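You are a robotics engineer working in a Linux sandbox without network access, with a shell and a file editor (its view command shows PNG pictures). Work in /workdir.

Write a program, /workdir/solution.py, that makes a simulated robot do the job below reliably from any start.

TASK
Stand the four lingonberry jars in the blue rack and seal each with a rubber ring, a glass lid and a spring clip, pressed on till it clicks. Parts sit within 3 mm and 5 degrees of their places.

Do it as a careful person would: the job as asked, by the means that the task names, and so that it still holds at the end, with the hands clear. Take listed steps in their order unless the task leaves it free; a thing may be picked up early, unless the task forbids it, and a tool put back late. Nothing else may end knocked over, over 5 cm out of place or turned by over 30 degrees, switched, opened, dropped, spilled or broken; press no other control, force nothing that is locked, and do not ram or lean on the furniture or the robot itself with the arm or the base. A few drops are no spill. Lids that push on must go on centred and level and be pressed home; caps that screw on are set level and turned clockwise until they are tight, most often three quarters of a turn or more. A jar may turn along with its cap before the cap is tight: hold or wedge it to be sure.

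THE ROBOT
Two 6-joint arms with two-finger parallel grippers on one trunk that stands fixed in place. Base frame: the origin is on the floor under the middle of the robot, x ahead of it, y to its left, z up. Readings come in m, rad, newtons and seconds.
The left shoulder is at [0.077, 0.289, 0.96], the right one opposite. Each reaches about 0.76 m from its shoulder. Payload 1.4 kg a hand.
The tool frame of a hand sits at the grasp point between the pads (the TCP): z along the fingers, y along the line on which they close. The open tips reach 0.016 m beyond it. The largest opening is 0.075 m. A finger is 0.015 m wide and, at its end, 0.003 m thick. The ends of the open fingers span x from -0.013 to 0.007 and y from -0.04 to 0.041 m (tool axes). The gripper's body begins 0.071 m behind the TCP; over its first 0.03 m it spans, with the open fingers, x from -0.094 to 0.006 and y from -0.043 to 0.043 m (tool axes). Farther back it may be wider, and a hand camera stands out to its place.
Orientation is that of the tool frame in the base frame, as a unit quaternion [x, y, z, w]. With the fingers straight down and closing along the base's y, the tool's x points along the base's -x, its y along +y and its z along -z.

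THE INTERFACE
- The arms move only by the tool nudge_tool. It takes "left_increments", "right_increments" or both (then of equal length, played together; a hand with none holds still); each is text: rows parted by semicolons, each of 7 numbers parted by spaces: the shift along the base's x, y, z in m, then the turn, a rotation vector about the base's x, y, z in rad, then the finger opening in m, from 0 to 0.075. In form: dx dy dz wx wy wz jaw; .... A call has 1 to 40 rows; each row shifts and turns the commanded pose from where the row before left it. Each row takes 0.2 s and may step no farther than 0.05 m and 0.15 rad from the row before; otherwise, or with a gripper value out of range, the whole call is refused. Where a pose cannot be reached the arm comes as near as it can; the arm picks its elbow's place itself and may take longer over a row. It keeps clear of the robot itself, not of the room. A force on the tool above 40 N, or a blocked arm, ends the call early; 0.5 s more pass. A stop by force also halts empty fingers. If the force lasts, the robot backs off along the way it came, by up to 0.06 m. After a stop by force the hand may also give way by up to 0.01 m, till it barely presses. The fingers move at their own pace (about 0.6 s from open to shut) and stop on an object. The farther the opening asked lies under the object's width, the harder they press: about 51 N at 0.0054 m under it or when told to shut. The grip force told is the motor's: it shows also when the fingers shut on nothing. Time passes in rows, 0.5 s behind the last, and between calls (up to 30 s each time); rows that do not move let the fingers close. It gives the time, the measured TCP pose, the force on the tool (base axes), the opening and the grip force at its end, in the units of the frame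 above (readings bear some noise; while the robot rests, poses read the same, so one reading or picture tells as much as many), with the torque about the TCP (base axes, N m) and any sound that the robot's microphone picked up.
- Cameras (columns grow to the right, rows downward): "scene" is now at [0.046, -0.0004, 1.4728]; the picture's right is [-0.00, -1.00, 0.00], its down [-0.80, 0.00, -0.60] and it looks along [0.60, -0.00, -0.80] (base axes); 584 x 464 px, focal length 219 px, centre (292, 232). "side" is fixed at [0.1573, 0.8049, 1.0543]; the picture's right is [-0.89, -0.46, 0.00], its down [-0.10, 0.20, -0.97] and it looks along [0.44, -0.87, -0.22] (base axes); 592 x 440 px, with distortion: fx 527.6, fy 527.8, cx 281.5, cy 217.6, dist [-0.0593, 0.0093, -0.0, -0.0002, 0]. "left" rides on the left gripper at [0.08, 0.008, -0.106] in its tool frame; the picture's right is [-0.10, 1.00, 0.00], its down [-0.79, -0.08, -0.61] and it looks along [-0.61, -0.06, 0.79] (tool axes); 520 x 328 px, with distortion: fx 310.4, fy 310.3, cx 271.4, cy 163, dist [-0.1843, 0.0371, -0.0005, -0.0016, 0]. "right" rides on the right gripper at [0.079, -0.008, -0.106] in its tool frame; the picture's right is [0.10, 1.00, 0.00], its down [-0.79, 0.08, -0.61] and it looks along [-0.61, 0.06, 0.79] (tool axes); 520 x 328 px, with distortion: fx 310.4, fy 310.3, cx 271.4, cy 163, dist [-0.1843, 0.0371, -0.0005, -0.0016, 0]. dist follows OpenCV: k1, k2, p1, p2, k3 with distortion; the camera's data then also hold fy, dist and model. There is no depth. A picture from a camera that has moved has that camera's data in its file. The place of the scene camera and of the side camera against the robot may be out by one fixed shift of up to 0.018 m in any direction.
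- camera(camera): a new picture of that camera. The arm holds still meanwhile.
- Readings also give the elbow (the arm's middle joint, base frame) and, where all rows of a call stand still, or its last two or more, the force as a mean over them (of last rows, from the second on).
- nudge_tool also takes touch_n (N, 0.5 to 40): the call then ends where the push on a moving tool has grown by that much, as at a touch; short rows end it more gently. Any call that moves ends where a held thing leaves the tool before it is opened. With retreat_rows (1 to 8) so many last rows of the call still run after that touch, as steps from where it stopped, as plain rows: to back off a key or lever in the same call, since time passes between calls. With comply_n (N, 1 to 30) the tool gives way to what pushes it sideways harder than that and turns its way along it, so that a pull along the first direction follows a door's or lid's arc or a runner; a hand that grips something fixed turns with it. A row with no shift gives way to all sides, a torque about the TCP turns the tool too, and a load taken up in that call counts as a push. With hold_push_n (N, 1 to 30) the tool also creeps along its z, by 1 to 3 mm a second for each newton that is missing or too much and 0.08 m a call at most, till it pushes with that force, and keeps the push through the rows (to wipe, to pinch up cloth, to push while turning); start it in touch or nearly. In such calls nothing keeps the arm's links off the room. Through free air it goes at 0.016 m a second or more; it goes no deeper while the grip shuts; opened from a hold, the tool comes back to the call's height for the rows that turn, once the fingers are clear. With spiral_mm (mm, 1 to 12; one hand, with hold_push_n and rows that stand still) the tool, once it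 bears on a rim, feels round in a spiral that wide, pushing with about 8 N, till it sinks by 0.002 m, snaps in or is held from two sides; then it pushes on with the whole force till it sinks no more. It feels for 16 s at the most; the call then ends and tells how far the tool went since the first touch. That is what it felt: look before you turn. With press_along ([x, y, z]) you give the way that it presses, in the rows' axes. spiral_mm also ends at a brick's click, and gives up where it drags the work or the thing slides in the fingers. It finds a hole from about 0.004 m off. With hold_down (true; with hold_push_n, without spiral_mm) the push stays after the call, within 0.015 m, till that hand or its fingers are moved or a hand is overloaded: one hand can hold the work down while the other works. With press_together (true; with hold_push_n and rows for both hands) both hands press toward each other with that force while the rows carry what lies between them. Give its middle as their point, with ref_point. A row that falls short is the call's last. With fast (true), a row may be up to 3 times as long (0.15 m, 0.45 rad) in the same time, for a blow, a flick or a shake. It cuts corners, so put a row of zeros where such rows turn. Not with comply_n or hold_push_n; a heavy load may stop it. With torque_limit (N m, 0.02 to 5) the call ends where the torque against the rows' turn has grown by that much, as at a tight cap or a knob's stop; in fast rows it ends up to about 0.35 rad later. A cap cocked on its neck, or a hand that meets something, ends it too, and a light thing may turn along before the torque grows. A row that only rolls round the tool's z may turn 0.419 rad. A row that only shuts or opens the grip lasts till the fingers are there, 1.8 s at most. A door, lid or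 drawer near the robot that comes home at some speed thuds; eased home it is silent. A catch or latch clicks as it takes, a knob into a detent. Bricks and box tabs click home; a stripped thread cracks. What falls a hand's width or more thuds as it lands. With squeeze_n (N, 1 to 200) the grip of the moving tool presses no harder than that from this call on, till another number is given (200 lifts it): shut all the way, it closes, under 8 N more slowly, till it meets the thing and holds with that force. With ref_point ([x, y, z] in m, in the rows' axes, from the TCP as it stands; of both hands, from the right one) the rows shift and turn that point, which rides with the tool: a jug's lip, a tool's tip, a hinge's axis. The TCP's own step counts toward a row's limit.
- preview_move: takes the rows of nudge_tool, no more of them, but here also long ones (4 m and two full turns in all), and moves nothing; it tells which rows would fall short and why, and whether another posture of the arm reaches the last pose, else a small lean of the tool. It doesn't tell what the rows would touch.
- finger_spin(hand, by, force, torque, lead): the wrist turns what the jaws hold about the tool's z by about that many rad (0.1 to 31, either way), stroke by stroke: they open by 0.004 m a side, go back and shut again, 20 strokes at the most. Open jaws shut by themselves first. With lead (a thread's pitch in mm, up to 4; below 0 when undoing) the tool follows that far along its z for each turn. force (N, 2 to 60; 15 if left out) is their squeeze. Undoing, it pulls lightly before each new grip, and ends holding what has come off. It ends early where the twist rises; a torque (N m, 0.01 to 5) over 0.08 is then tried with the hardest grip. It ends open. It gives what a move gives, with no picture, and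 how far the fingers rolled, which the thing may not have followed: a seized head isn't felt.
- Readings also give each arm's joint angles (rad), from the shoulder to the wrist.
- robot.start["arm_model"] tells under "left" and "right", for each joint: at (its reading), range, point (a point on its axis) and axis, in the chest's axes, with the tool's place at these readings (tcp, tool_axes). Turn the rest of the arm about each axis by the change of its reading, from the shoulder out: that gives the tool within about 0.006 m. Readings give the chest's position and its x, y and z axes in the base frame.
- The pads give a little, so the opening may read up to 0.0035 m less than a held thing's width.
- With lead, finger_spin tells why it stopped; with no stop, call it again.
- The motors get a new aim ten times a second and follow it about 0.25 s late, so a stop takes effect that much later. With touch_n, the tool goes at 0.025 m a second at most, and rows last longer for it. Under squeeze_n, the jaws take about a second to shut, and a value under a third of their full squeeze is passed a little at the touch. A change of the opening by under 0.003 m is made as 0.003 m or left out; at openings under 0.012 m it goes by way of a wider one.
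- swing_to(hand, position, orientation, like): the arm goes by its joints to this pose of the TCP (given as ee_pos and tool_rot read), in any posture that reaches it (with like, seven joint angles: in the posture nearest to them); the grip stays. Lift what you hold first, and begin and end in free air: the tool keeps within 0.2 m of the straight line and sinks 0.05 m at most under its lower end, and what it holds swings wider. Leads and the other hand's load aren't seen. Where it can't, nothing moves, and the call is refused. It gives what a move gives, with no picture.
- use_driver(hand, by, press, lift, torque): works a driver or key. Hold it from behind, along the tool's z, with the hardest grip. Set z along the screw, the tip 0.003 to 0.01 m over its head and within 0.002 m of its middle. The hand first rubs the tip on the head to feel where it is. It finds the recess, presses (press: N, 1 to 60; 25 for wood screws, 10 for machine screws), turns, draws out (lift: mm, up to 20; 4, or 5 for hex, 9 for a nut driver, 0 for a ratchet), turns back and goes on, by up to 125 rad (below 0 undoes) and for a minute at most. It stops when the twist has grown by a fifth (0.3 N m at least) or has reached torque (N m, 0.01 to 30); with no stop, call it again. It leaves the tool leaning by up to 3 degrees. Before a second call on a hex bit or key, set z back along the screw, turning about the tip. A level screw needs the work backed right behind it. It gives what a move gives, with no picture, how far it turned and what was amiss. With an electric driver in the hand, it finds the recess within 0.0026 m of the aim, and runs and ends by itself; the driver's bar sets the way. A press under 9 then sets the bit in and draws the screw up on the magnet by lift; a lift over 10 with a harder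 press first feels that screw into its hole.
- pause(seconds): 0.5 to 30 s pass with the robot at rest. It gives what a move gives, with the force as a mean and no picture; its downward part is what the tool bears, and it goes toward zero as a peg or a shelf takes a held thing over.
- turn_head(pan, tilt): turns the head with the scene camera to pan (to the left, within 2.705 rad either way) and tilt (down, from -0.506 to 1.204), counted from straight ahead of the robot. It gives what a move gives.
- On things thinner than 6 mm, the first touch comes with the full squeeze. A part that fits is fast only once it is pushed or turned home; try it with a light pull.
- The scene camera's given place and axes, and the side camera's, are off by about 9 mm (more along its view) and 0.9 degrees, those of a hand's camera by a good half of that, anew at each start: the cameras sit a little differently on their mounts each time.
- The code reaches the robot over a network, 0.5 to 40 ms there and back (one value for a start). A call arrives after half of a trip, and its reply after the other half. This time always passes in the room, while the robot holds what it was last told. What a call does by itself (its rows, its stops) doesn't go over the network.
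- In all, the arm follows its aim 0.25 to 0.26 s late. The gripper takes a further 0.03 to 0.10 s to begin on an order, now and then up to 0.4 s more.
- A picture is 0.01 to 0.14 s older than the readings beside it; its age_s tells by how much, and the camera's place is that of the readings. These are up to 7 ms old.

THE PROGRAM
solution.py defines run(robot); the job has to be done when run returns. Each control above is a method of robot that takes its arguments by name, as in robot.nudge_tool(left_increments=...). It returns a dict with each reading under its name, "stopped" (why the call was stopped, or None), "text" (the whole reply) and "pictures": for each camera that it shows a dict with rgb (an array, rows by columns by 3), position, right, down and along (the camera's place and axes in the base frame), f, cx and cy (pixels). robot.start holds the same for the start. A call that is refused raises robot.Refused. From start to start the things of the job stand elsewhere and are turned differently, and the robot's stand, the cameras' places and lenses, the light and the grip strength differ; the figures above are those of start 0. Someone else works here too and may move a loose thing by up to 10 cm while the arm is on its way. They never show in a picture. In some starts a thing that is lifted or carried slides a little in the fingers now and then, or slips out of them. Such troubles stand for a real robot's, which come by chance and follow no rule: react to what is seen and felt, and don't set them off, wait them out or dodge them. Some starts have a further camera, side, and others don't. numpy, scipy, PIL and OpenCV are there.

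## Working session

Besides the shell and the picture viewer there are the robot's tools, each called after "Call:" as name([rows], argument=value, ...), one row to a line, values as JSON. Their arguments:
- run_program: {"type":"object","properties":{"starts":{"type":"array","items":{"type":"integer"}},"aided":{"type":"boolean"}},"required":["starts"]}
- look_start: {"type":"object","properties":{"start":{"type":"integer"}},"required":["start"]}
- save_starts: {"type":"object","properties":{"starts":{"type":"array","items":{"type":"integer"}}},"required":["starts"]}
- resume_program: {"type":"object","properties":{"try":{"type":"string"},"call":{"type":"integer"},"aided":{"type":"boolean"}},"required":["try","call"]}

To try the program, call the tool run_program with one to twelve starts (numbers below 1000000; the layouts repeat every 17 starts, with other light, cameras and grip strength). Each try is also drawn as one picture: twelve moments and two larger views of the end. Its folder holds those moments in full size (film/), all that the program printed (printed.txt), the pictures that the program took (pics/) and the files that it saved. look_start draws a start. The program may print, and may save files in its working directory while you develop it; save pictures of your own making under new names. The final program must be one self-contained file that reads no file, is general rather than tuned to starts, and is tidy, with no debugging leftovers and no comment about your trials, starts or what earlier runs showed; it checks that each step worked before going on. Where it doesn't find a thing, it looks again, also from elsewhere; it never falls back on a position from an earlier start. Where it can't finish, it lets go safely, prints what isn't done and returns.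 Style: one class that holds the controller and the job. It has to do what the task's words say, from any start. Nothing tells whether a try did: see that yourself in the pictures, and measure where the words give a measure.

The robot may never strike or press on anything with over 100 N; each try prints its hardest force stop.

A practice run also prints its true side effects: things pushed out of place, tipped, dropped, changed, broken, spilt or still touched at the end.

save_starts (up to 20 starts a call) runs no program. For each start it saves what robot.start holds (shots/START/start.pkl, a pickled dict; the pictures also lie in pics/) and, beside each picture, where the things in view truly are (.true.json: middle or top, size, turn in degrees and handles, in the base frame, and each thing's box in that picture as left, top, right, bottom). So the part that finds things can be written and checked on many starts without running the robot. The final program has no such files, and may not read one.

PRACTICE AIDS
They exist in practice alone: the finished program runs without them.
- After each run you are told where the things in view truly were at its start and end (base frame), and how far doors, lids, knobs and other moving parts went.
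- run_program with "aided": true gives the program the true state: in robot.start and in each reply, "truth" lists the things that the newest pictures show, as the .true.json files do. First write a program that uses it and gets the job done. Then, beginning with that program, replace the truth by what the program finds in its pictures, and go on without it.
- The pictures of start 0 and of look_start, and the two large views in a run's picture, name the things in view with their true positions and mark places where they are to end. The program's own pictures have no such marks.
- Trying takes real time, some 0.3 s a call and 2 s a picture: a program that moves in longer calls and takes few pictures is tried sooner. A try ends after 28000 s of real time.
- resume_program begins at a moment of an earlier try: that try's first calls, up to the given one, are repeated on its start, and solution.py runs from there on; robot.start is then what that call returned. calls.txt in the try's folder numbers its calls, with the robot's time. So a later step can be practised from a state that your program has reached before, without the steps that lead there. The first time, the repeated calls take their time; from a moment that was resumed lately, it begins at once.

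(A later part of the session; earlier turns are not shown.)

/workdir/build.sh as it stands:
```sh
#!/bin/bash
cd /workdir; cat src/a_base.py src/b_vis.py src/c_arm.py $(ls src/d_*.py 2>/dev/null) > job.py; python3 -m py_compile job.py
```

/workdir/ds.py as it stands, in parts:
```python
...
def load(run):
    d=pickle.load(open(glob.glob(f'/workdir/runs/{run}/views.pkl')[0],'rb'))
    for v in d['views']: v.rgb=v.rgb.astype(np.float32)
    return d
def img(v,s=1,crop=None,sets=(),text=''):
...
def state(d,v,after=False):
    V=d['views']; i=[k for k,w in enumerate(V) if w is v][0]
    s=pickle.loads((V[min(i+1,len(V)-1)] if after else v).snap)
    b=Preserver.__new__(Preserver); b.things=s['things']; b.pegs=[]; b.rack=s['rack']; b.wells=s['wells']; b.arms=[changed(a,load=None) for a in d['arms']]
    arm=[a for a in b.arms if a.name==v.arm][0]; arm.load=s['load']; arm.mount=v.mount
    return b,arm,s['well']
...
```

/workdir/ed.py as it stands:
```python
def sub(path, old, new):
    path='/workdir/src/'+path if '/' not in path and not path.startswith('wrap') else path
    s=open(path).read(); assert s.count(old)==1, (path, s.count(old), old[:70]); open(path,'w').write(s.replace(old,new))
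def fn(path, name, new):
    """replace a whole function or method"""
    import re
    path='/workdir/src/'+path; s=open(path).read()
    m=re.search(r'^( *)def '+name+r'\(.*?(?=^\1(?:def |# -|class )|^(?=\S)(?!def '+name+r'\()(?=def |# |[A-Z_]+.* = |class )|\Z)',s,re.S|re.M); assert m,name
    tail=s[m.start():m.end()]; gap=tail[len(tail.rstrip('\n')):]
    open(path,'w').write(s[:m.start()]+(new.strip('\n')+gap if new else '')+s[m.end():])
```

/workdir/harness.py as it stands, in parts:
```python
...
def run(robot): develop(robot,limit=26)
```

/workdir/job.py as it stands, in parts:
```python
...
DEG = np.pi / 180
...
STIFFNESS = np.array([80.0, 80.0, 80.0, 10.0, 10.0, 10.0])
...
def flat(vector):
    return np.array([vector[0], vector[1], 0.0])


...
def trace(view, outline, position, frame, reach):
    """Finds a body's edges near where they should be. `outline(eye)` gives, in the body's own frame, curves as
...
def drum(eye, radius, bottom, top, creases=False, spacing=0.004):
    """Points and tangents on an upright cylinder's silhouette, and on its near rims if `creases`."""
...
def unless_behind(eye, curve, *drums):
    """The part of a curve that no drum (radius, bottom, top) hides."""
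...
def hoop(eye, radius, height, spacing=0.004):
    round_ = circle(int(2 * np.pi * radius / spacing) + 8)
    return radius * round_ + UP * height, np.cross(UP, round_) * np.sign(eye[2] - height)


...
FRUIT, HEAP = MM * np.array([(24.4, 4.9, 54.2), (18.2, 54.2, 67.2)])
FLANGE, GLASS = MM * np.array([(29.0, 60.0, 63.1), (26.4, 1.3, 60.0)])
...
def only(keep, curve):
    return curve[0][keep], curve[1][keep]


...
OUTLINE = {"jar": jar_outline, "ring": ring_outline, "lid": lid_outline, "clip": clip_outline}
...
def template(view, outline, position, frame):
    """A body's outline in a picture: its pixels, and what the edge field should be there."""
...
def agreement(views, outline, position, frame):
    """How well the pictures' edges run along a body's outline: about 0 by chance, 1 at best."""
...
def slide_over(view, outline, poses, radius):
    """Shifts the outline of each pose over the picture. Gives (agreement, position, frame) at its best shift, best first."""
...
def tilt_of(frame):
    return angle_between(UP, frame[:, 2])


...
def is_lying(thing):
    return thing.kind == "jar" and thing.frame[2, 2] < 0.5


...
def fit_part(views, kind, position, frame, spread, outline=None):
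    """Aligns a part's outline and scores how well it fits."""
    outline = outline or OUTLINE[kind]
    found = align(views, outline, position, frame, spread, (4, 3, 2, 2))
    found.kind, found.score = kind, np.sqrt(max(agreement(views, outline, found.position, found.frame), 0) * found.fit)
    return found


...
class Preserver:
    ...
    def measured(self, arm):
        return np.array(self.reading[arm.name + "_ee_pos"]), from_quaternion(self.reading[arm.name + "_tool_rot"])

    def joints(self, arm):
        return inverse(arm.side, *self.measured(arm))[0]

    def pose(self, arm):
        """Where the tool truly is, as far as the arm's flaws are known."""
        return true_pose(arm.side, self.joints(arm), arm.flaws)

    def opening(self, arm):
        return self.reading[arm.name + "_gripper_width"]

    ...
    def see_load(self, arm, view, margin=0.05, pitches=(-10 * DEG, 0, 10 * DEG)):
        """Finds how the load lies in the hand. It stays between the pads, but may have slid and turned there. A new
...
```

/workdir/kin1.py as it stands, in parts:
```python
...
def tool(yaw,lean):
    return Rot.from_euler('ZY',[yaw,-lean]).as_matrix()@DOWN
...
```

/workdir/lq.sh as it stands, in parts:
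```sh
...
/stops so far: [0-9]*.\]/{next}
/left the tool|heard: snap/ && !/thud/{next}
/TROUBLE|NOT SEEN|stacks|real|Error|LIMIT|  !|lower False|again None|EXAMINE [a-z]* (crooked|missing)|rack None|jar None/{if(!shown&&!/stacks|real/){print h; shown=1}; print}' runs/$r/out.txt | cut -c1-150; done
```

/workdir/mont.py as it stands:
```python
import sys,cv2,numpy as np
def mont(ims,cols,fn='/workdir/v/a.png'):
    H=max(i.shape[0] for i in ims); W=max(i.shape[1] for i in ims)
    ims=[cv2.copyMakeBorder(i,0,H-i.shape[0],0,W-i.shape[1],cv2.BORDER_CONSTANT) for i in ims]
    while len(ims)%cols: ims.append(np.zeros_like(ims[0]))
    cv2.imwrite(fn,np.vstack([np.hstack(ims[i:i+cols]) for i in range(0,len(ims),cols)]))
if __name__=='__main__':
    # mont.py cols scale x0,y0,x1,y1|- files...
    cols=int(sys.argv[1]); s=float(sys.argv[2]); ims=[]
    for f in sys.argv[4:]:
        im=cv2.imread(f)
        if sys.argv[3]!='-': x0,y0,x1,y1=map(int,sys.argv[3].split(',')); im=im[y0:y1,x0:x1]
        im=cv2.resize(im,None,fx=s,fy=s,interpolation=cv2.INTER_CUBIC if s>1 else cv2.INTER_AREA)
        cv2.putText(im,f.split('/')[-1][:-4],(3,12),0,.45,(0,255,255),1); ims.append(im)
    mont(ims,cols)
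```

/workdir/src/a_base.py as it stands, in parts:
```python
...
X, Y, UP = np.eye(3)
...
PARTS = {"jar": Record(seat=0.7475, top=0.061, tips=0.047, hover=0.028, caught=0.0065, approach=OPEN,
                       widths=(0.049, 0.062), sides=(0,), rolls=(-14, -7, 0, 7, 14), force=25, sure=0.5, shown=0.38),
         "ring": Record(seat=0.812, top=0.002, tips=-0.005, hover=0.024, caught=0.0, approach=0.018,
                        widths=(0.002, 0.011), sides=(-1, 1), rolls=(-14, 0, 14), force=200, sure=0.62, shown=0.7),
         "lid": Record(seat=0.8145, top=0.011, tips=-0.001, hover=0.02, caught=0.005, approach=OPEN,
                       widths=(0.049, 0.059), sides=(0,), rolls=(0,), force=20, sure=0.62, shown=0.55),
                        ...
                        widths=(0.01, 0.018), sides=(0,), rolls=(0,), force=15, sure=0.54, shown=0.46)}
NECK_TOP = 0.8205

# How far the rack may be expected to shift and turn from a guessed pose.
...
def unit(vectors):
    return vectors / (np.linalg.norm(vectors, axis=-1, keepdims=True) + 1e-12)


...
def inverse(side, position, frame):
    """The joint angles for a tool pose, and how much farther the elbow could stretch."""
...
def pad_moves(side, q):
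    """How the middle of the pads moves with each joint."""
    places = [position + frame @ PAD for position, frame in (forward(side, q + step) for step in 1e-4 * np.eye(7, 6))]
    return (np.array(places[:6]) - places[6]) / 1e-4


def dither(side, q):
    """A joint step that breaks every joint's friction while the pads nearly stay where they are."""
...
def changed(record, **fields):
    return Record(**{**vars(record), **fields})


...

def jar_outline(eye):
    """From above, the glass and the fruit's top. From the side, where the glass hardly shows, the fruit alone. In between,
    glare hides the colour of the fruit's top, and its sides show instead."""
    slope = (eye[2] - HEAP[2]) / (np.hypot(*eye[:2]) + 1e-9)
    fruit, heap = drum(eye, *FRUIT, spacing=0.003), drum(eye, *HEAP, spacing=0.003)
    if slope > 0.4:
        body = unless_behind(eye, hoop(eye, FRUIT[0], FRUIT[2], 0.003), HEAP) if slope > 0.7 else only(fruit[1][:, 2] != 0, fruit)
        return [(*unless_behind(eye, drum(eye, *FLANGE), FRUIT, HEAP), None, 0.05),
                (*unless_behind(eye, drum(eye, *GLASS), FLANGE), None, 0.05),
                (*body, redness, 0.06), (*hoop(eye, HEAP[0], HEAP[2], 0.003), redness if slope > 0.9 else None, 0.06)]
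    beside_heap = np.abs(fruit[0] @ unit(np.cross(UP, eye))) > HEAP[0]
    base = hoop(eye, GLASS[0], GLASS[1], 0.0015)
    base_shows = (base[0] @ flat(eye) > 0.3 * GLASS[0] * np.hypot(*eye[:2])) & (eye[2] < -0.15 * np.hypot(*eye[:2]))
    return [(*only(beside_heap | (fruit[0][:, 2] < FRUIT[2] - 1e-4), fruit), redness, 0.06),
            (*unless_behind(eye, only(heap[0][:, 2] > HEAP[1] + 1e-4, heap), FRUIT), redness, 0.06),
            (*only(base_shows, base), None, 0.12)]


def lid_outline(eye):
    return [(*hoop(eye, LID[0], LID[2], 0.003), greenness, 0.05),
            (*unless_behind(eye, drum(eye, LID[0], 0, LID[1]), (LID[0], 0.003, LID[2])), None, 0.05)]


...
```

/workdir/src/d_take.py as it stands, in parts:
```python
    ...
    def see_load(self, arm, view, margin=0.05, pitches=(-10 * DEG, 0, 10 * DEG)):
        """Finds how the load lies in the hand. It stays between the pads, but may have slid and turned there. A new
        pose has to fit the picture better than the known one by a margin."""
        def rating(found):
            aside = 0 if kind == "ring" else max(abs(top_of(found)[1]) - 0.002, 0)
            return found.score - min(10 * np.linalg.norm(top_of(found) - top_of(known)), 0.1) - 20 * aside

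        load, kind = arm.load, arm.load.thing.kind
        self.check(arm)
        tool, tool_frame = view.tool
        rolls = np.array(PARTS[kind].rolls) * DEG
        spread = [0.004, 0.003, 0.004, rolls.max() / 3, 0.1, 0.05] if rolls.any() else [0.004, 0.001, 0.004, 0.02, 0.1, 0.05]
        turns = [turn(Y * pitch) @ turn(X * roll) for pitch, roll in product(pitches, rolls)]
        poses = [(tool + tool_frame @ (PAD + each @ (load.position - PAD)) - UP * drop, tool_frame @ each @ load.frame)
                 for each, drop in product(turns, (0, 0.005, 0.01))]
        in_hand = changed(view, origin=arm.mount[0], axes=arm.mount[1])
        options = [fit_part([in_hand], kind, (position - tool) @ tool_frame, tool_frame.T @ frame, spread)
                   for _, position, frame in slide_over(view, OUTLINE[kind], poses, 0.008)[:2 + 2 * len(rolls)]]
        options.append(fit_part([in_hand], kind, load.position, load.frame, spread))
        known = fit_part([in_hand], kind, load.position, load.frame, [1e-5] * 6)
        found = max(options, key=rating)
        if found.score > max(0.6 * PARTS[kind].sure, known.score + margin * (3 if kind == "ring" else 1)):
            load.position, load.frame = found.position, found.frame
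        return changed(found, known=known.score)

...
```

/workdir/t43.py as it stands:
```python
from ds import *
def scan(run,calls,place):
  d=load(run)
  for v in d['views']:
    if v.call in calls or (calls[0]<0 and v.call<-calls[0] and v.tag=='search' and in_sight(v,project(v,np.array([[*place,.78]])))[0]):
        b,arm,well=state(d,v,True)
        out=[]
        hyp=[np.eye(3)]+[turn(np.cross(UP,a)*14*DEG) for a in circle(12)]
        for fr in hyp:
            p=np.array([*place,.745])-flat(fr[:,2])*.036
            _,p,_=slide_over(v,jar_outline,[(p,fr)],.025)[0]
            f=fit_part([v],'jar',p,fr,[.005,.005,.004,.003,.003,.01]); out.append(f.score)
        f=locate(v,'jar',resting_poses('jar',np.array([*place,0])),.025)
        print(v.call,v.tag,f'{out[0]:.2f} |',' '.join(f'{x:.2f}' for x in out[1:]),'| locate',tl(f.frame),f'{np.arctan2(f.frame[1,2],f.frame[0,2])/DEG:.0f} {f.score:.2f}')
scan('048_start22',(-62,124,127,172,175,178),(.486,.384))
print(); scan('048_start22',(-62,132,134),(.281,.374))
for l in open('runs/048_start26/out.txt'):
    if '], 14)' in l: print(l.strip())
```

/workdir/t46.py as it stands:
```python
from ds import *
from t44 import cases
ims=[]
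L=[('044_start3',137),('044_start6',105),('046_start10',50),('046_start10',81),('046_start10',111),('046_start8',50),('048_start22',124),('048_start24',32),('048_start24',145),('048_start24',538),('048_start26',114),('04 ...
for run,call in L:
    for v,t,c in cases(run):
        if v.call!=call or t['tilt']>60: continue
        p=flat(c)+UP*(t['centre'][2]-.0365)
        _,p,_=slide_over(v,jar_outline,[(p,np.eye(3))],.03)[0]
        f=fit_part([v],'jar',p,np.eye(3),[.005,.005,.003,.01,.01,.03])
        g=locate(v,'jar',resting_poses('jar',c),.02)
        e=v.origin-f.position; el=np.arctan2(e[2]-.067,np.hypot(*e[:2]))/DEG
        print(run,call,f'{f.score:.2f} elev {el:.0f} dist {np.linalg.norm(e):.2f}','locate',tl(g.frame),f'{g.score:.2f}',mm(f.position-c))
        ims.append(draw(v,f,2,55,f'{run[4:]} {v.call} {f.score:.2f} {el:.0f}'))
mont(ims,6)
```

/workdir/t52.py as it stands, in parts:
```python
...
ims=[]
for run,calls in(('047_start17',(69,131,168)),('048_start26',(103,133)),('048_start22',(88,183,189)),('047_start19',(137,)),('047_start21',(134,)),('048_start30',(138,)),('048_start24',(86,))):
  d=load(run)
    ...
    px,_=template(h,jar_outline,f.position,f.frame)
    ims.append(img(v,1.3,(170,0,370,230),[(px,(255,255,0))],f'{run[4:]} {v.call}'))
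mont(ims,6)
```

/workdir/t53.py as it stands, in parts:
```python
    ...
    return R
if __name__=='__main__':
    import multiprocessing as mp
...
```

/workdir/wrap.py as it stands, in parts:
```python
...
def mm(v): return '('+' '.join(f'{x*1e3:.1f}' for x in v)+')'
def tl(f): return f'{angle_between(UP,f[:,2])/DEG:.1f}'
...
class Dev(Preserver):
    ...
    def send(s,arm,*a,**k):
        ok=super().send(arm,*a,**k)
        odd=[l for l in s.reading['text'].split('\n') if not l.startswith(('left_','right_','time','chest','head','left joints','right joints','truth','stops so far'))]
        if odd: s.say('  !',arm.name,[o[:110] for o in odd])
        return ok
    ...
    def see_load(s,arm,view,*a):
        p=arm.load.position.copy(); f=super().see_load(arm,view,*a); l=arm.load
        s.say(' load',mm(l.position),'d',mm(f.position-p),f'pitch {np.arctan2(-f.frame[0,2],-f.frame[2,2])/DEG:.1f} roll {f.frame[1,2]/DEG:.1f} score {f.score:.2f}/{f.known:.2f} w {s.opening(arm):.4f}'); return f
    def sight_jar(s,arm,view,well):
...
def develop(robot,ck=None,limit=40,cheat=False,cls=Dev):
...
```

```bash
cd /workdir && cat > t54.py <<'E'
from ds import *
ims=[]
for run,a,z in(('046_start10',85,98),('047_start19',125,137),('047_start17',55,69),('048_start26',90,103),('047_start17',150,168)):
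    d=load(run); V=d['views']
    for i,v in enumerate(V):
        if not a<=v.call<=z: continue
        b,arm,well=state(d,v)
        if not arm.load: continue
        b.reading={arm.name+'_gripper_width':v.opening}; ly=is_lying(arm.load.thing)
        if V[i-1].tag in('held','put','hover'): arm.load.position,arm.load.frame=cur
        P=lambda fr:f'{np.arctan2(-fr[0,2],-fr[2,2])/DEG:.0f}/{fr[1,2]/DEG:.0f}'; before=P(arm.load.frame)
        if v.tag=='held':
            if ly and V[i+1].tag=='held' and V[i+2].tag=='held': f=b.see_load(arm,v,0,np.arange(-112,113,7)*DEG)
            elif ly and V[i+1].tag=='held': f=b.see_load(arm,v,0,np.arange(-42,43,7)*DEG)
            else: f=b.see_load(arm,v,0)
        else: f=b.see_load(arm,v)
        cur=arm.load.position,arm.load.frame
        h=changed(v,origin=arm.mount[0],axes=arm.mount[1]); px,_=template(h,jar_outline,*cur)
        j=min([t for t in v.truth if 'jar' in t['name']],key=lambda t:np.linalg.norm(t['centre']-v.tool[0]))
        print(run,v.call,v.tag,before,'->',P(f.frame),f'{f.score:.2f}/{f.known:.2f}','kept',P(cur[1]),'tilt',tl(v.tool[1]@cur[1]),'true',j['tilt'])
        ims.append(img(v,1.25,(170,0,370,230),[(px,(255,255,0))],f'{run[4:]} {v.call}'))
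mont(ims,6)
E
python3 t54.py
```

```text
046_start10 90 held 35/0 -> 34/0 0.65/0.52 kept 34/0 tilt 1.2 true 0
046_start10 93 put 34/0 -> 31/-0 0.53/0.50 kept 34/0 tilt 24.2 true 23
046_start10 98 hover 34/0 -> 24/0 0.48/0.35 kept 24/0 tilt 9.7 true 1
047_start19 130 held 20/0 -> 28/0 0.59/0.36 kept 28/0 tilt 9.1 true 0
047_start19 133 put 28/0 -> 28/0 0.54/0.50 kept 28/0 tilt 19.6 true 11
047_start19 137 hover 28/0 -> 19/6 0.56/0.44 kept 19/6 tilt 7.9 true 1
047_start17 62 held 31/0 -> 30/-0 0.63/0.40 kept 30/-0 tilt 1.1 true 1
047_start17 65 put 30/-0 -> 30/1 0.60/0.44 kept 30/1 tilt 21.5 true 18
047_start17 69 hover 30/1 -> 29/1 0.49/0.35 kept 29/1 tilt 6.8 true 9
048_start26 95 held 40/-0 -> 40/0 0.69/0.62 kept 40/0 tilt 12.3 true 17
048_start26 98 put 40/0 -> 40/-0 0.61/0.55 kept 40/-0 tilt 30.7 true 36
048_start26 103 hover 40/-0 -> 39/0 0.56/0.55 kept 40/-0 tilt 1.5 true 7
047_start17 153 held 132/-0 -> 54/5 0.51/0.11 kept 54/5 tilt 12.3 true 10
047_start17 155 held 54/5 -> 40/12 0.53/0.31 kept 40/12 tilt 31.9 true 27
047_start17 157 held 40/12 -> 50/8 0.53/0.51 kept 50/8 tilt 51.4 true 36
047_start17 160 held 50/8 -> 46/8 0.50/0.49 kept 46/8 tilt 50.4 true 39
047_start17 161 held 46/8 -> 46/8 0.52/0.50 kept 46/8 tilt 49.6 true 39
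047_start17 164 put 46/8 -> 41/10 0.53/0.43 kept 41/10 tilt 33.1 true 27
047_start17 168 hover 41/10 -> 43/11 0.50/0.40 kept 43/11 tilt 7.5 true 9
```

View /workdir/v/a.png

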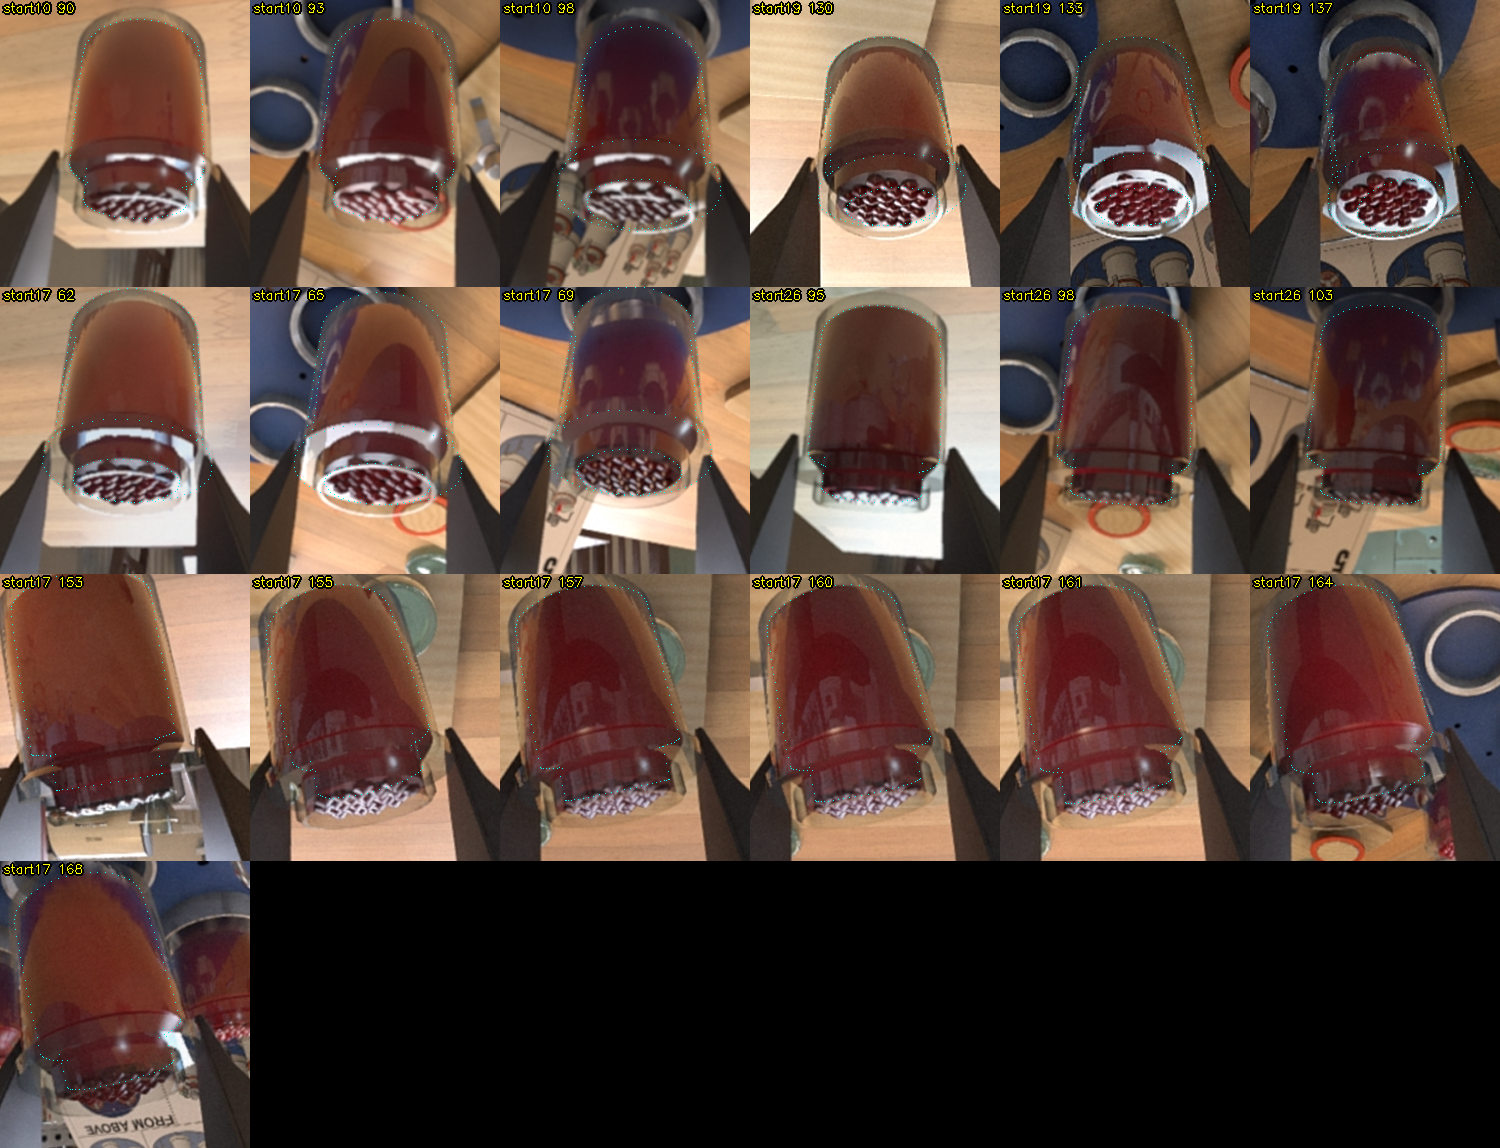

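```bash
cd /workdir && cat > t55.py <<'E'
from ds import *
import job
def collect():
    D=[]
    for run in sorted(os.path.basename(r) for r in glob.glob('runs/04[678]_*')):
        d=load(run); V=d['views']
        for i,v in enumerate(V):
            if v.tag not in('held','put','hover'): continue
            b,arm,well=state(d,v)
            if not arm.load or arm.load.thing.kind!='jar': continue
            if v.tag=='held' and V[i+1].tag=='held': continue
            j=min([t for t in v.truth if 'jar' in t['name']],key=lambda t:np.linalg.norm(t['centre']-v.tool[0]))
            w=changed(v,snap=None,truth=None,rgb=v.rgb.astype(np.uint8))
            D.append((run,w,arm,j['tilt']))
    pickle.dump(D,open('inhand.pkl','wb'))
def curves(eye):
    fruit=drum(eye,*FRUIT,spacing=.003); glass=drum(eye,*GLASS); fl=drum(eye,*FLANGE); heap=drum(eye,*HEAP,spacing=.003)
    vert=lambda c:c[1][:,2]!=0
    flt=hoop(eye,FLANGE[0],FLANGE[2]); flb=hoop(eye,FLANGE[0],FLANGE[1]); near=lambda c:c[0]@flat(eye)>0
    ft=hoop(eye,FRUIT[0],FRUIT[2],.003); hp=hoop(eye,HEAP[0],HEAP[2],.003); nk=hoop(eye,.0205,.073)
    return dict(flange=(*unless_behind(eye,fl,FRUIT,HEAP),None,.05),
      gl_side=(*unless_behind(eye,only(vert(glass),glass),FLANGE),None,.05),
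      gl_foot=(*unless_behind(eye,only(~vert(glass)&(glass[0][:,2]<.01),glass),FLANGE),None,.05),
      fr_top=(*unless_behind(eye,ft,HEAP),redness,.06),
      heap=(*hp,redness,.06), heapN=(*hp,None,.06),
      fr_side=(*only(vert(fruit),fruit),redness,.06),
      fr_sideN=(*only(vert(fruit),fruit),None,.06),
      fr_foot=(*only(~vert(fruit)&(fruit[0][:,2]<.01),fruit),redness,.06),
      fr_footN=(*only(~vert(fruit)&(fruit[0][:,2]<.01),fruit),None,.06),
      heap_s=(*only(vert(heap),heap),redness,.06),
      fl_top_n=(*only(near(flt),flt),None,.05),fl_bot_n=(*only(near(flb),flb),None,.05),neck=(*nk,None,.05))
if __name__=='__main__':
    collect(); D=pickle.load(open('inhand.pkl','rb')); print(len(D)); R=[]
    for run,v,arm,tilt in D:
        v.rgb=v.rgb.astype(np.float32); L=arm.load
        if abs(tilt_of(v.tool[1]@L.frame)/DEG-tilt)>1.5 or v.tag=='held': continue
        h=changed(v,origin=arm.mount[0],axes=arm.mount[1])
        f=fit_part([h],'jar',L.position,L.frame,[.001,.001,.001,.005,.005,.01]); e=(h.origin-f.position)@f.frame; r={}
        for k in curves(e):
            o=lambda eye:[curves(eye)[k]]
            if len(o(e)[0][0])==0: r[k]=(np.nan,np.nan); continue
            tr=trace(h,o,f.position,f.frame,2); r[k]=(tr.hits/max(tr.seen,1),agreement([h],o,f.position,f.frame))
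        R.append((np.arctan2(-L.frame[0,2],-L.frame[2,2])/DEG,r,(e[2]-HEAP[2])/np.hypot(*e[:2])))
    print(' '*17,*[f'{k:>9}' for k in R[0][1]])
    for a,b in((-9,7),(7,17),(17,27),(27,50)):
        S=[r for r in R if a<=r[0]<b]
        print(f'{a:3d}{b:3d} n={len(S):2d} {np.mean([r[2] for r in S]):.2f}  ',*['   {:3.0f} {:3.0f}'.format(*100*np.nanmean([r[1][k] for r in S],0)) for k in R[0][1]],sep='')
E
python3 t55.py 2>&1 | grep -v -i warn
```

```text
162
                     flange   gl_side   gl_foot    fr_top      heap     heapN   fr_side  fr_sideN   fr_foot  fr_footN    heap_s  fl_top_n  fl_bot_n      neck
 -9  7 n=32 1.31      69  41    83  72    95  80    70  76    64  68    69  68    46  60    52  60    71  53    81  53    36  48    33  47    71  43    36  30
  7 17 n=44 0.87      61  33    80  70    91  79    66  60    51  67    82  67    51  61    53  61    61  42    73  42    52  43    59  36    57  33    32  20
 17 27 n= 6 0.60      51  27    68  58    82  67    35  39    22  50    53  50    51  59    47  59    62  59    59  59    44  30    42  27    45  20    40  32
 27 50 n=13 0.36      40   4    69  53    81  62    30  38    38  36    61  36    67  69    64  69    73  61    72  61    48  52    63  22    24 -11    39  20
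```

```bash
cd /workdir && cat > t56.py <<'E'
from ds import *
import job
from t55 import curves
old=job.jar_outline
def make(keys,switch):
    def o(eye):
        slope=(eye[2]-HEAP[2])/(np.hypot(*eye[:2])+1e-9)
        if slope<switch: return old(eye)
        c=curves(eye); return [c[k] for k in keys.split()]
    return o
VAR={'old':old,
 'A':make('gl_side gl_foot heapN fr_sideN fr_footN',-.2),
 'B':make('gl_side gl_foot heapN fr_sideN fr_footN flange',-.2),
 'C':make('gl_side gl_foot heapN fr_side fr_foot flange fr_top',-.2),
 'D':make('gl_side gl_foot heapN fr_sideN fr_footN heap_s fl_top_n',-.2),
 'E':make('gl_side gl_foot heapN fr_sideN fr_footN heap_s fr_top',-.2),
 }
D=pickle.load(open('inhand.pkl','rb'))
def work(name):
    job.OUTLINE['jar']=VAR[name]; E=[]; b=Preserver.__new__(Preserver)
    for run,v,arm,tilt in D:
        v=changed(v,rgb=v.rgb.astype(np.float32)); arm=changed(arm,load=changed(arm.load)); b.reading={arm.name+'_gripper_width':v.opening}
        if v.tag!='held': arm.load.position,arm.load.frame=cur
        f=b.see_load(arm,v,0 if v.tag=='held' else .05); cur=arm.load.position,arm.load.frame
        E.append((abs(tilt_of(v.tool[1]@cur[1])/DEG-tilt),f.score,run[4:]+':'+str(v.call)))
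    e=np.array([x[0] for x in E]); 
    return f"{name} mean {e.mean():.2f} >3: {(e>3).sum()} >6: {(e>6).sum()} score {np.percentile([x[1] for x in E],[5,50]).round(2)} "+' '.join(f'{x[2]}={x[0]:.0f}' for x in E if x[0]>4)
if __name__=='__main__':
    import multiprocessing as mp
    for r in mp.Pool(2).map(work,sys.argv[1:] or list(VAR),1): print(r)
E
time python3 t56.py 2>&1 | grep -v -i warn
```

```text
old mean 1.15 >3: 12 >6: 6 score [0.54 0.68] start10:98=9 start17:161=13 start17:164=8 start19:130=9 start19:133=9 start19:137=7 start21:126=6 start26:95=5 start26:98=5 start26:103=5
A mean 0.85 >3: 8 >6: 2 score [0.56 0.72] start17:65=4 start17:168=7 start21:126=6 start21:129=5 start26:103=9
B mean 1.11 >3: 10 >6: 5 score [0.52 0.67] start17:161=7 start17:164=7 start19:130=9 start19:133=9 start21:126=6 start21:129=4 start26:95=4
C mean 0.95 >3: 11 >6: 2 score [0.47 0.66] start17:161=8 start17:164=7 start17:168=4 start26:95=4 start26:98=5 start26:103=5
D mean 0.76 >3: 10 >6: 1 score [0.54 0.7 ] start17:161=7 start17:164=5 start17:168=4 start21:129=4 start21:134=4
E mean 1.03 >3: 9 >6: 5 score [0.51 0.7 ] start17:161=8 start17:164=8 start17:168=4 start22:143=9 start22:151=9 start22:159=9
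real	4m8.269s
user	7m43.739s
sys	0m6.955s
```

```bash
cd /workdir && cp src/a_base.py old/a_base_ctx7b.py && python3 - <<'E'
from ed import *
fn('a_base.py','jar_outline','''def jar_outline(eye):
    """The glass and the fruit in it. Seen from its foot, a jar shows hardly more than the fruit and its own base."""
    def open_topped(radius, bottom, top):
        curve = drum(eye, radius, bottom, top, spacing=0.003)
        return only(curve[0][:, 2] < top - 1e-4, curve)

    def near_half(curve):
        return only(curve[0] @ flat(eye) > 0, curve)

    heap = drum(eye, *HEAP, spacing=0.003)
    if eye[2] - HEAP[2] > JAR_SWITCH * np.hypot(*eye[:2]):
        return [(*unless_behind(eye, open_topped(*GLASS), FLANGE), None, 0.05), (*open_topped(*FRUIT), None, 0.06),
                (*only(heap[1][:, 2] != 0, heap), redness, 0.06), (*hoop(eye, HEAP[0], HEAP[2], 0.003), None, 0.06),
                (*near_half(hoop(eye, FLANGE[0], FLANGE[2])), None, 0.05)]
    fruit = drum(eye, *FRUIT, spacing=0.003)
    beside_heap = np.abs(fruit[0] @ unit(np.cross(UP, eye))) > HEAP[0]
    base = hoop(eye, GLASS[0], GLASS[1], 0.0015)
    base_shows = (base[0] @ flat(eye) > 0.3 * GLASS[0] * np.hypot(*eye[:2])) & (eye[2] < -0.15 * np.hypot(*eye[:2]))
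    return [(*only(beside_heap | (fruit[0][:, 2] < FRUIT[2] - 1e-4), fruit), redness, 0.06),
            (*unless_behind(eye, only(heap[0][:, 2] > HEAP[1] + 1e-4, heap), FRUIT), redness, 0.06),
            (*only(base_shows, base), None, 0.12)]
''')
sub('a_base.py','NECK_TOP = 0.8205','NECK_TOP = 0.8205\nJAR_SWITCH = -0.1')
E
./build.sh; python3 t46.py; python3 t43.py; python3 t44.py 1
```

```text
044_start3 137 0.69 elev 39 dist 0.26 locate 1.3 0.69 (0.8 3.8 -38.1)
044_start6 105 0.67 elev 34 dist 0.26 locate 1.4 0.66 (4.2 -5.8 -39.8)
046_start10 50 0.72 elev 30 dist 0.42 locate 0.7 0.72 (5.5 1.0 -40.3)
046_start10 81 0.62 elev 23 dist 0.26 locate 0.6 0.62 (9.9 -0.1 -37.5)
046_start10 111 0.70 elev 26 dist 0.24 locate 0.9 0.71 (-5.2 2.6 -39.2)
046_start8 50 0.69 elev 38 dist 0.25 locate 0.9 0.69 (-5.7 -10.0 -38.2)
048_start22 124 0.62 elev 40 dist 0.26 locate 14.4 0.74 (-0.4 2.6 -36.9)
048_start24 32 0.63 elev 36 dist 0.50 locate 0.2 0.65 (-4.2 -1.8 -39.5)
048_start24 145 0.72 elev 28 dist 0.29 locate 0.7 0.74 (-0.5 3.7 -40.6)
048_start24 538 0.68 elev 36 dist 0.30 locate 1.6 0.67 (-5.2 2.5 -43.5)
048_start26 114 0.62 elev 26 dist 0.24 locate 0.7 0.62 (-3.8 -1.3 -38.3)
048_start30 121 0.68 elev 30 dist 0.24 locate 0.7 0.68 (-2.3 -1.2 -37.3)
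33 search 0.64 | 0.66 0.56 0.50 0.41 0.40 0.45 0.60 0.53 0.52 0.51 0.53 0.59 | locate 0.1 128 0.64
45 search 0.46 | 0.58 0.54 0.48 0.42 0.31 0.32 0.30 0.26 0.42 0.60 0.61 0.50 | locate 14.1 -84 0.62
55 search 0.63 | 0.68 0.48 0.46 0.47 0.49 0.53 0.51 0.51 0.44 0.48 0.45 0.57 | locate 15.0 -1 0.68
124 take 0.54 | 0.74 0.50 0.42 0.40 0.41 0.50 0.48 0.44 0.42 0.42 0.50 0.51 | locate 14.2 -1 0.74
127 over 0.58 | 0.72 0.44 0.42 0.43 0.47 0.53 0.49 0.45 0.40 0.40 0.43 0.49 | locate 14.0 -2 0.71
172 take 0.45 | 0.69 0.53 0.46 0.40 0.34 0.34 0.36 0.45 0.47 0.61 0.62 0.59 | locate 13.6 -1 0.69
175 take 0.71 | 0.62 0.55 0.43 0.42 0.45 0.48 0.58 0.54 0.47 0.40 0.50 0.57 | locate 1.6 -1 0.72
178 over 0.45 | 0.74 0.53 0.44 0.40 0.24 0.24 0.25 0.31 0.36 0.53 0.68 0.63 | locate 13.7 -3 0.75

33 search 0.55 | 0.48 0.49 0.41 0.41 0.45 0.51 0.55 0.66 0.52 0.51 0.49 0.46 | locate 16.3 -158 0.67
41 search 0.56 | 0.58 0.45 0.48 0.52 0.58 0.64 0.67 0.64 0.57 0.51 0.56 0.59 | locate 14.5 159 0.73
132 take 0.53 | 0.47 0.47 0.43 0.43 0.45 0.54 0.51 0.54 0.60 0.49 0.49 0.49 | locate 13.4 -136 0.67
134 over 0.54 | 0.49 0.44 0.37 0.37 0.43 0.44 0.59 0.58 0.53 0.41 0.41 0.48 | locate 1.3 173 0.60
[87 148s]  seen [ 0.6132 -0.5413  0.7471] tilt 10.2 score 0.81 ([0.635, -0.512, 0.781], 14)
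('search', 'level', 'level') 9
('search', 'level', 'tilted') 11
('search', 'lying', 'lying') 3
('search', 'tilted', 'tilted') 2
('take', 'level', 'level') 57
('take', 'level', 'nosuspect') 1
('take', 'level', 'tilted') 6
('take', 'level', 'tilted?') 2
('take', 'lying', 'lying') 10
('take', 'lying', 'lying?') 1
('take', 'tilted', 'level') 2
('take', 'tilted', 'tilted') 1
time 0.5984604772788463
044_start3 76 take tilt 89 score 0.62 dir -78.8 yaw -6.0 d -72.8 sq 0.40
044_start6 50 take tilt 89 score 0.77 dir -95.1 yaw -6.0 d -89.1 sq 0.40
046_start10 50 take tilt 89 score 0.79 dir -85.4 yaw 9.0 d -94.4 sq 0.40
047_start17 143 take tilt 89 score 0.59 dir -11.3 yaw 80.0 d -91.3 sq 0.18
047_start19 79 take tilt 87 score 0.47 dir -98.1 yaw -173.0 d 74.9 sq 0.40
047_start21 109 take tilt 86 score 0.65 dir 3.6 yaw -89.0 d 92.6 sq 0.05
047_start35 99 take tilt 87 score 0.60 dir 83.8 yaw 1.0 d 82.8 sq 0.40
048_start11 33 search tilt 88 score 0.72 dir -1.8 yaw 89.0 d -90.8 sq 0.12
048_start11 134 take tilt 85 score 0.66 dir -3.5 yaw 89.0 d -92.5 sq 0.10
048_start22 62 search tilt 87 score 0.69 dir -8.0 yaw -97.0 d 89.0 sq 0.08
048_start22 65 take tilt 86 score 0.64 dir -5.4 yaw -97.0 d 91.6 sq 0.23
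048_start24 39 search tilt 87 score 0.68 dir -2.3 yaw -88.0 d 85.7 sq 0.11
048_start24 123 take tilt 88 score 0.66 dir -0.8 yaw -88.0 d 87.2 sq -0.04
048_start24 131 take tilt 88 score 0.69 dir -0.3 yaw -88.0 d 87.7 sq -0.10
   ('044_start3', 137, 'take', 0) [13.96  0.59]
   ('046_start10', 81, 'take', 0) [11.89  0.43]
   ('046_start8', 50, 'take', 0) [13.9   0.52]
   ('046_start8', 105, 'take', 0) [13.69  0.73]
   ('047_start17', 53, 'take', 0) [13.6   0.65]
   ('047_start19', 79, 'take', 87) [87.04  0.47]
   ('048_start11', 111, 'take', 0) [13.08  0.76]
   ('048_start12', 39, 'search', 0) [11.17  0.65]
   ('048_start12', 46, 'search', 0) [14.12  0.74]
   ('048_start22', 33, 'search', 0) [12.2  0.7]
   ('048_start22', 41, 'search', 0) [14.52  0.72]
   ('048_start22', 48, 'search', 0) [13.28  0.71]
   ('048_start22', 59, 'search', 0) [10.71  0.71]
   ('048_start22', 124, 'take', 14) [1.95 0.6 ]
   ('048_start22', 175, 'take', 14) [2.13 0.73]
   ('048_start24', 39, 'search', 0) [14.23  0.66]
   ('048_start24', 145, 'take', 0) None
   ('048_start26', 46, 'search', 0) [11.32  0.7 ]
   ('048_start26', 50, 'search', 0) [13.35  0.66]
   ('048_start26', 53, 'search', 0) [14.04  0.68]
   ('048_start30', 39, 'search', 0) [11.81  0.7 ]
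   ('048_start30', 56, 'take', 0) [12.09  0.71]
   ('048_start30', 121, 'take', 0) [12.04  0.47]
```

```bash
cd /workdir && cp old/a_base_ctx7b.py src/a_base.py && python3 - <<'E'
from ed import *
sub('a_base.py','''def lid_outline(eye):''','''def held_jar_outline(eye):
    """One outline for all the ways in which a jar may hang in the hand, so that their fits can be compared."""
    def open_topped(radius, bottom, top):
        curve = drum(eye, radius, bottom, top, spacing=0.003)
        return only(curve[0][:, 2] < top - 1e-4, curve)

    if eye[2] - HEAP[2] < -0.2 * np.hypot(*eye[:2]):
        return jar_outline(eye)
    heap, flange = drum(eye, *HEAP, spacing=0.003), hoop(eye, FLANGE[0], FLANGE[2])
    return [(*unless_behind(eye, open_topped(*GLASS), FLANGE), None, 0.05), (*open_topped(*FRUIT), None, 0.06),
            (*only(heap[1][:, 2] != 0, heap), redness, 0.06), (*hoop(eye, HEAP[0], HEAP[2], 0.003), None, 0.06),
            (*only(flange[0] @ flat(eye) > 0, flange), None, 0.05)]


def lid_outline(eye):''')
sub('d_take.py','''        rolls = np.array(PARTS[kind].rolls) * DEG
''','''        rolls, outline = np.array(PARTS[kind].rolls) * DEG, held_jar_outline if kind == "jar" else OUTLINE[kind]
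''')
sub('d_take.py','''tool_frame.T @ frame, spread)
                   for _, position, frame in slide_over(view, OUTLINE[kind], poses, 0.008)[:2 + 2 * len(rolls)]]
        options.append(fit_part([in_hand], kind, load.position, load.frame, spread))
        known = fit_part([in_hand], kind, load.position, load.frame, [1e-5] * 6)''','''tool_frame.T @ frame, spread, outline)
                   for _, position, frame in slide_over(view, outline, poses, 0.008)[:2 + 2 * len(rolls)]]
        options.append(fit_part([in_hand], kind, load.position, load.frame, spread, outline))
        known = fit_part([in_hand], kind, load.position, load.frame, [1e-5] * 6, outline)''')
E
./build.sh; time python3 t53.py 'runs/04[678]_*'
```

```text
start10   69 ly est-true along   0.7 side   0.3 z   0.2 tilt est  1.4 true  2 pitch  25 roll  -0 sc 0.60 
start10  127    est-true along   1.2 side  -1.7 z   1.8 tilt est  0.5 true  1 pitch  30 roll  -0 sc 0.70 norack
start8   121    est-true along  -6.9 side  -0.1 z   1.5 tilt est  0.7 true  2 pitch  10 roll  -1 sc 0.70 norack
start17   69    est-true along  -0.1 side  -2.9 z   1.6 tilt est  9.4 true  9 pitch  26 roll   0 sc 0.55 norack
start17  131    est-true along   0.3 side  -2.5 z   3.7 tilt est  1.9 true  1 pitch  30 roll  -0 sc 0.62 norack
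start17  168 ly est-true along  10.9 side  -1.8 z  -7.1 tilt est  9.6 true  9 pitch  35 roll   9 sc 0.49 norack
start21  134 ly est-true along  -0.0 side  -0.2 z   1.8 tilt est  3.8 true  3 pitch  34 roll  -0 sc 0.64 
start35  118 ly est-true along  -0.3 side  -0.0 z   0.1 tilt est  0.5 true  1 pitch  11 roll  -0 sc 0.71 
start11  152 ly est-true along  -0.6 side   0.5 z  -0.6 tilt est  1.8 true  2 pitch  11 roll  -7 sc 0.66 
start22   88 ly est-true along  -1.7 side  -0.8 z  -1.9 tilt est  4.5 true  1 pitch  33 roll  -1 sc 0.56 
start26  103    est-true along  -0.1 side  -2.0 z   0.5 tilt est  7.1 true  7 pitch  45 roll   1 sc 0.51 norack
47 median [0.9207 0.5415]
real	0m43.724s
user	1m16.980s
sys	0m5.207s
```

```bash
cd /workdir && for r in runs/04[4-8]_*; do echo -n "$(basename $r): "; grep " press " $r/out.txt | sed -e 's/.* press //; s/heard: snap/S/; s/ steps /:/; s/ before.*moved / /' | tr '\n' '|'; echo; done; sed -n '/step 16 clip/,/step 17 clip/p' runs/048_start24/out.txt | grep -v "stops so far: 1'\]" | cut -c1-160;  sed -n '/step 18 clip/,/step 19 clip/p' runs/048_start24/out.txt | grep -v "stops so far: 1'\]" | cut -c1-160; cat runs/048_start24/printed.txt | tail -5
```

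```text
044_start3: S:6 (-2.0 0.6 -1.6)|S:7 (-2.3 -1.5 -1.7)|S:5 (0.1 -0.8 -1.7)|
044_start6: S:6 (-0.8 -0.8 -2.5)|S:5 (-2.5 -0.3 -2.0)|S:3 (-3.6 -1.6 -7.7)|S:7 (-1.8 -0.6 -1.6)|
045_start6: 
046_start10: S:4 (0.2 0.4 -1.9)|S:6 (-3.0 -2.6 -1.8)|S:5 (0.1 -0.7 -1.9)|S:3 (-0.9 0.2 -1.2)|
046_start8: S:6 (-0.9 -0.8 -1.5)|S:3 (-0.3 -0.5 -0.8)|S:3 (-0.3 1.1 -2.5)|S:6 (-1.1 -0.5 -1.3)|
047_start17: S:4 (0.6 0.9 -1.3)|S:5 (0.1 -1.1 -1.9)|S:5 (0.0 -0.9 -2.0)|S:3 (-4.4 -3.2 -2.4)|
047_start19: S:5 (-2.0 0.2 -1.5)|S:5 (-4.6 0.4 -6.9)|S:3 (-2.1 -1.7 -1.4)|S:6 (-1.8 -0.6 -1.8)|
047_start21: S:4 (-0.1 0.8 -1.5)|S:7 (-1.2 -0.6 -3.2)|S:4 (-0.2 1.0 -1.8)|S:5 (-1.0 0.8 -2.4)|
047_start35: S:5 (-0.8 -0.3 -1.8)|S:3 (0.4 -0.4 -1.6)|S:6 (-1.7 -3.7 -7.7)|S:6 (-3.5 -0.7 -7.2)|
048_start11: S:7 (-0.5 -1.3 -2.0)|S:6 (0.2 0.7 -2.2)|S:3 (-3.3 -0.1 -7.8)|S:6 (-2.4 -3.2 -7.0)|
048_start12: S:6 (-4.6 -1.5 -4.2)|S:2 (-3.8 -3.1 -8.0)|S:6 (-1.1 0.1 -2.4)|S:4 (-1.7 -0.5 -1.6)|
048_start22: S:5 (-1.4 -0.4 -1.1)|S:7 (0.8 1.3 -1.2)|S:5 (0.5 -1.2 -1.1)|
048_start24: :8 (4.5 -3.4 -5.5)|S:6 (-2.3 -0.5 -2.9)|S:5 (0.7 -2.3 -1.9)|S:5 (0.9 -0.5 -2.7)|
048_start26: S:6 (0.4 0.6 -1.2)|S:6 (0.1 1.0 -1.4)|S:5 (-4.5 -0.3 -7.5)|S:6 (-0.3 0.2 -1.4)|
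048_start30: S:5 (-1.1 -0.8 -1.7)|S:7 (-0.1 -0.7 -2.9)|
[400 640s] === step 16 clip known 4 plan 0.5s left [0.484 0.222 0.746] tilt 1.8 cost 0.1 lean 15 yaw -10 side 0
[403 646s]  seen [0.4901 0.2198 0.7495] tilt 0.1 score 0.77 ([0.482, 0.23, 0.772], 0)
[405 649s]  again (0.7 -1.1 0.0)
[406 652s]  in err (1.0 0.3 1.1)
[411 658s]  load (14.1 -0.1 49.5) d (0.3 -0.1 2.5) pitch 16.6 roll 0.3 score 0.79/0.53 w 0.0143
[414 663s]  load (14.1 -0.1 49.5) d (-0.1 -0.2 0.1) pitch 16.6 roll 0.6 score 0.77/0.77 w 0.0143
[414 663s]  jar ('(-1.6 3.3 0.2)', 0.75)
[419 672s]  load (14.1 -0.1 49.5) d (0.1 -0.2 0.0) pitch 16.7 roll 0.6 score 0.73/0.73 w 0.0143
[419 672s]  jar ('(-1.1 2.3 0.1)', 0.67)
[421 677s]  lower True load off seat (2.8 -1.7 6.7)
[429 686s]   ! left ['stops so far: 1', 'stopped in row 3 (left hand): the arm was blocked; the commanded pose is now the measured one']
[430 687s]  press  steps 8 before (1.9 -1.1 11.7) moved (4.5 -3.4 -5.5)
[435 693s]  EXAMINE clip crooked tilt 0.7 0.70 (-1.0 1.0 -0.8) truth (0.827, 0, '(0.0 0.1)')
[435 693s] === step 17 clip known 4 plan 0.6s left [0.469 0.338 0.747] tilt 2.7 cost 0.0 lean 10 yaw 5 side 0
[467 743s] === step 18 clip known 3 plan 0.5s left [0.514 0.067 0.804] tilt 0.7 cost 0.3 lean 15 yaw -57 side 0
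[470 748s]  seen [0.5161 0.0704 0.8058] tilt 0.7 score 0.70 ([0.508, 0.078, 0.827], 0)
[472 751s]  again (-1.3 -1.1 0.0)
[473 754s]  in err (0.6 1.0 -1.2)
[478 761s]  load (10.3 -0.1 48.4) d (-1.3 -0.1 3.3) pitch 17.0 roll 0.3 score 0.70/0.55 w 0.0143
[481 765s]  load (10.3 -0.1 48.4) d (0.7 -0.1 -1.1) pitch 17.1 roll 0.2 score 0.73/0.69 w 0.0143
[481 765s]  jar ('(-0.8 2.5 -0.8)', 0.76)
[485 771s]  load (10.3 -0.1 48.4) d (0.4 0.3 -0.2) pitch 17.3 roll -0.3 score 0.65/0.65 w 0.0143
[485 771s]  jar ('(-0.4 0.9 -0.1)', 0.76)
[487 777s]  lower True load off seat (-0.2 -0.5 -1.0)
[493 783s]  press heard: snap steps 5 before (-0.3 -0.7 4.0) moved (0.7 -2.3 -1.9)
[498 789s]  EXAMINE clip seated tilt 0.4 0.62 (-2.0 1.8 -0.5) truth (0.826, 0, '(0.8 0.8)')
[498 789s] === step 19 clip known 2 plan 0.2s right [ 0.392 -0.261  0.748] tilt 1.9 cost 0.1 lean 15 yaw 7 side 0
```

```bash
cd /workdir && cat > solution.py <<'E'
import os; os.environ['OMP_NUM_THREADS']=os.environ['OPENBLAS_NUM_THREADS']='1'
import sys; sys.path.insert(0,'/workdir')
from wrap import *
class T(Dev):
    def tell(s,arm,what):
        r=s.reading; print(what,'F',r[arm.name+'_contact_force'],'pos',mm(s.pose(arm)[0]-s.z0),'cmd-meas',mm(arm.command[0]-s.measured(arm)[0]),'dq',(inverse(arm.side,*arm.command)[0]-s.joints(arm)).round(3),r['stopped'],s.heard)
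    def press(s,arm):
        s.z0=s.pose(arm)[0].copy(); s.tell(arm,'start')
        for force in range(6,60,4):
            q=s.joints(arm); goal,shake=q+arm.bias-force*pad_moves(arm.side,q)[:,2]/STIFFNESS,dither(arm.side,q)
            ok=s.send(arm,[goal+shake,goal-shake,goal]); s.tell(arm,force)
            if not ok: break
        s.send(arm,[s.joints(arm)+arm.bias]); s.tell(arm,'relaxed')
        for k in range(3):
            s.reading=s.robot.nudge_tool(**{arm.name+'_increments':';'.join(['0 0 0 0 0 0 0']*15)},hold_push_n=30,press_along=[0,0,-1],hold_down=True)
            print('hold',s.reading[arm.name+'_contact_force'],mm(s.pose(arm)[0]-s.z0),[l[:200] for l in s.reading['text'].split('\n') if not l.startswith(('left_','right_','time','chest','head','truth'))])
        raise KeyboardInterrupt
def run(robot): develop(robot,'/workdir/runs/048_start24/ck/467.pkl',cls=T)
E
```

```text
(no output)
```

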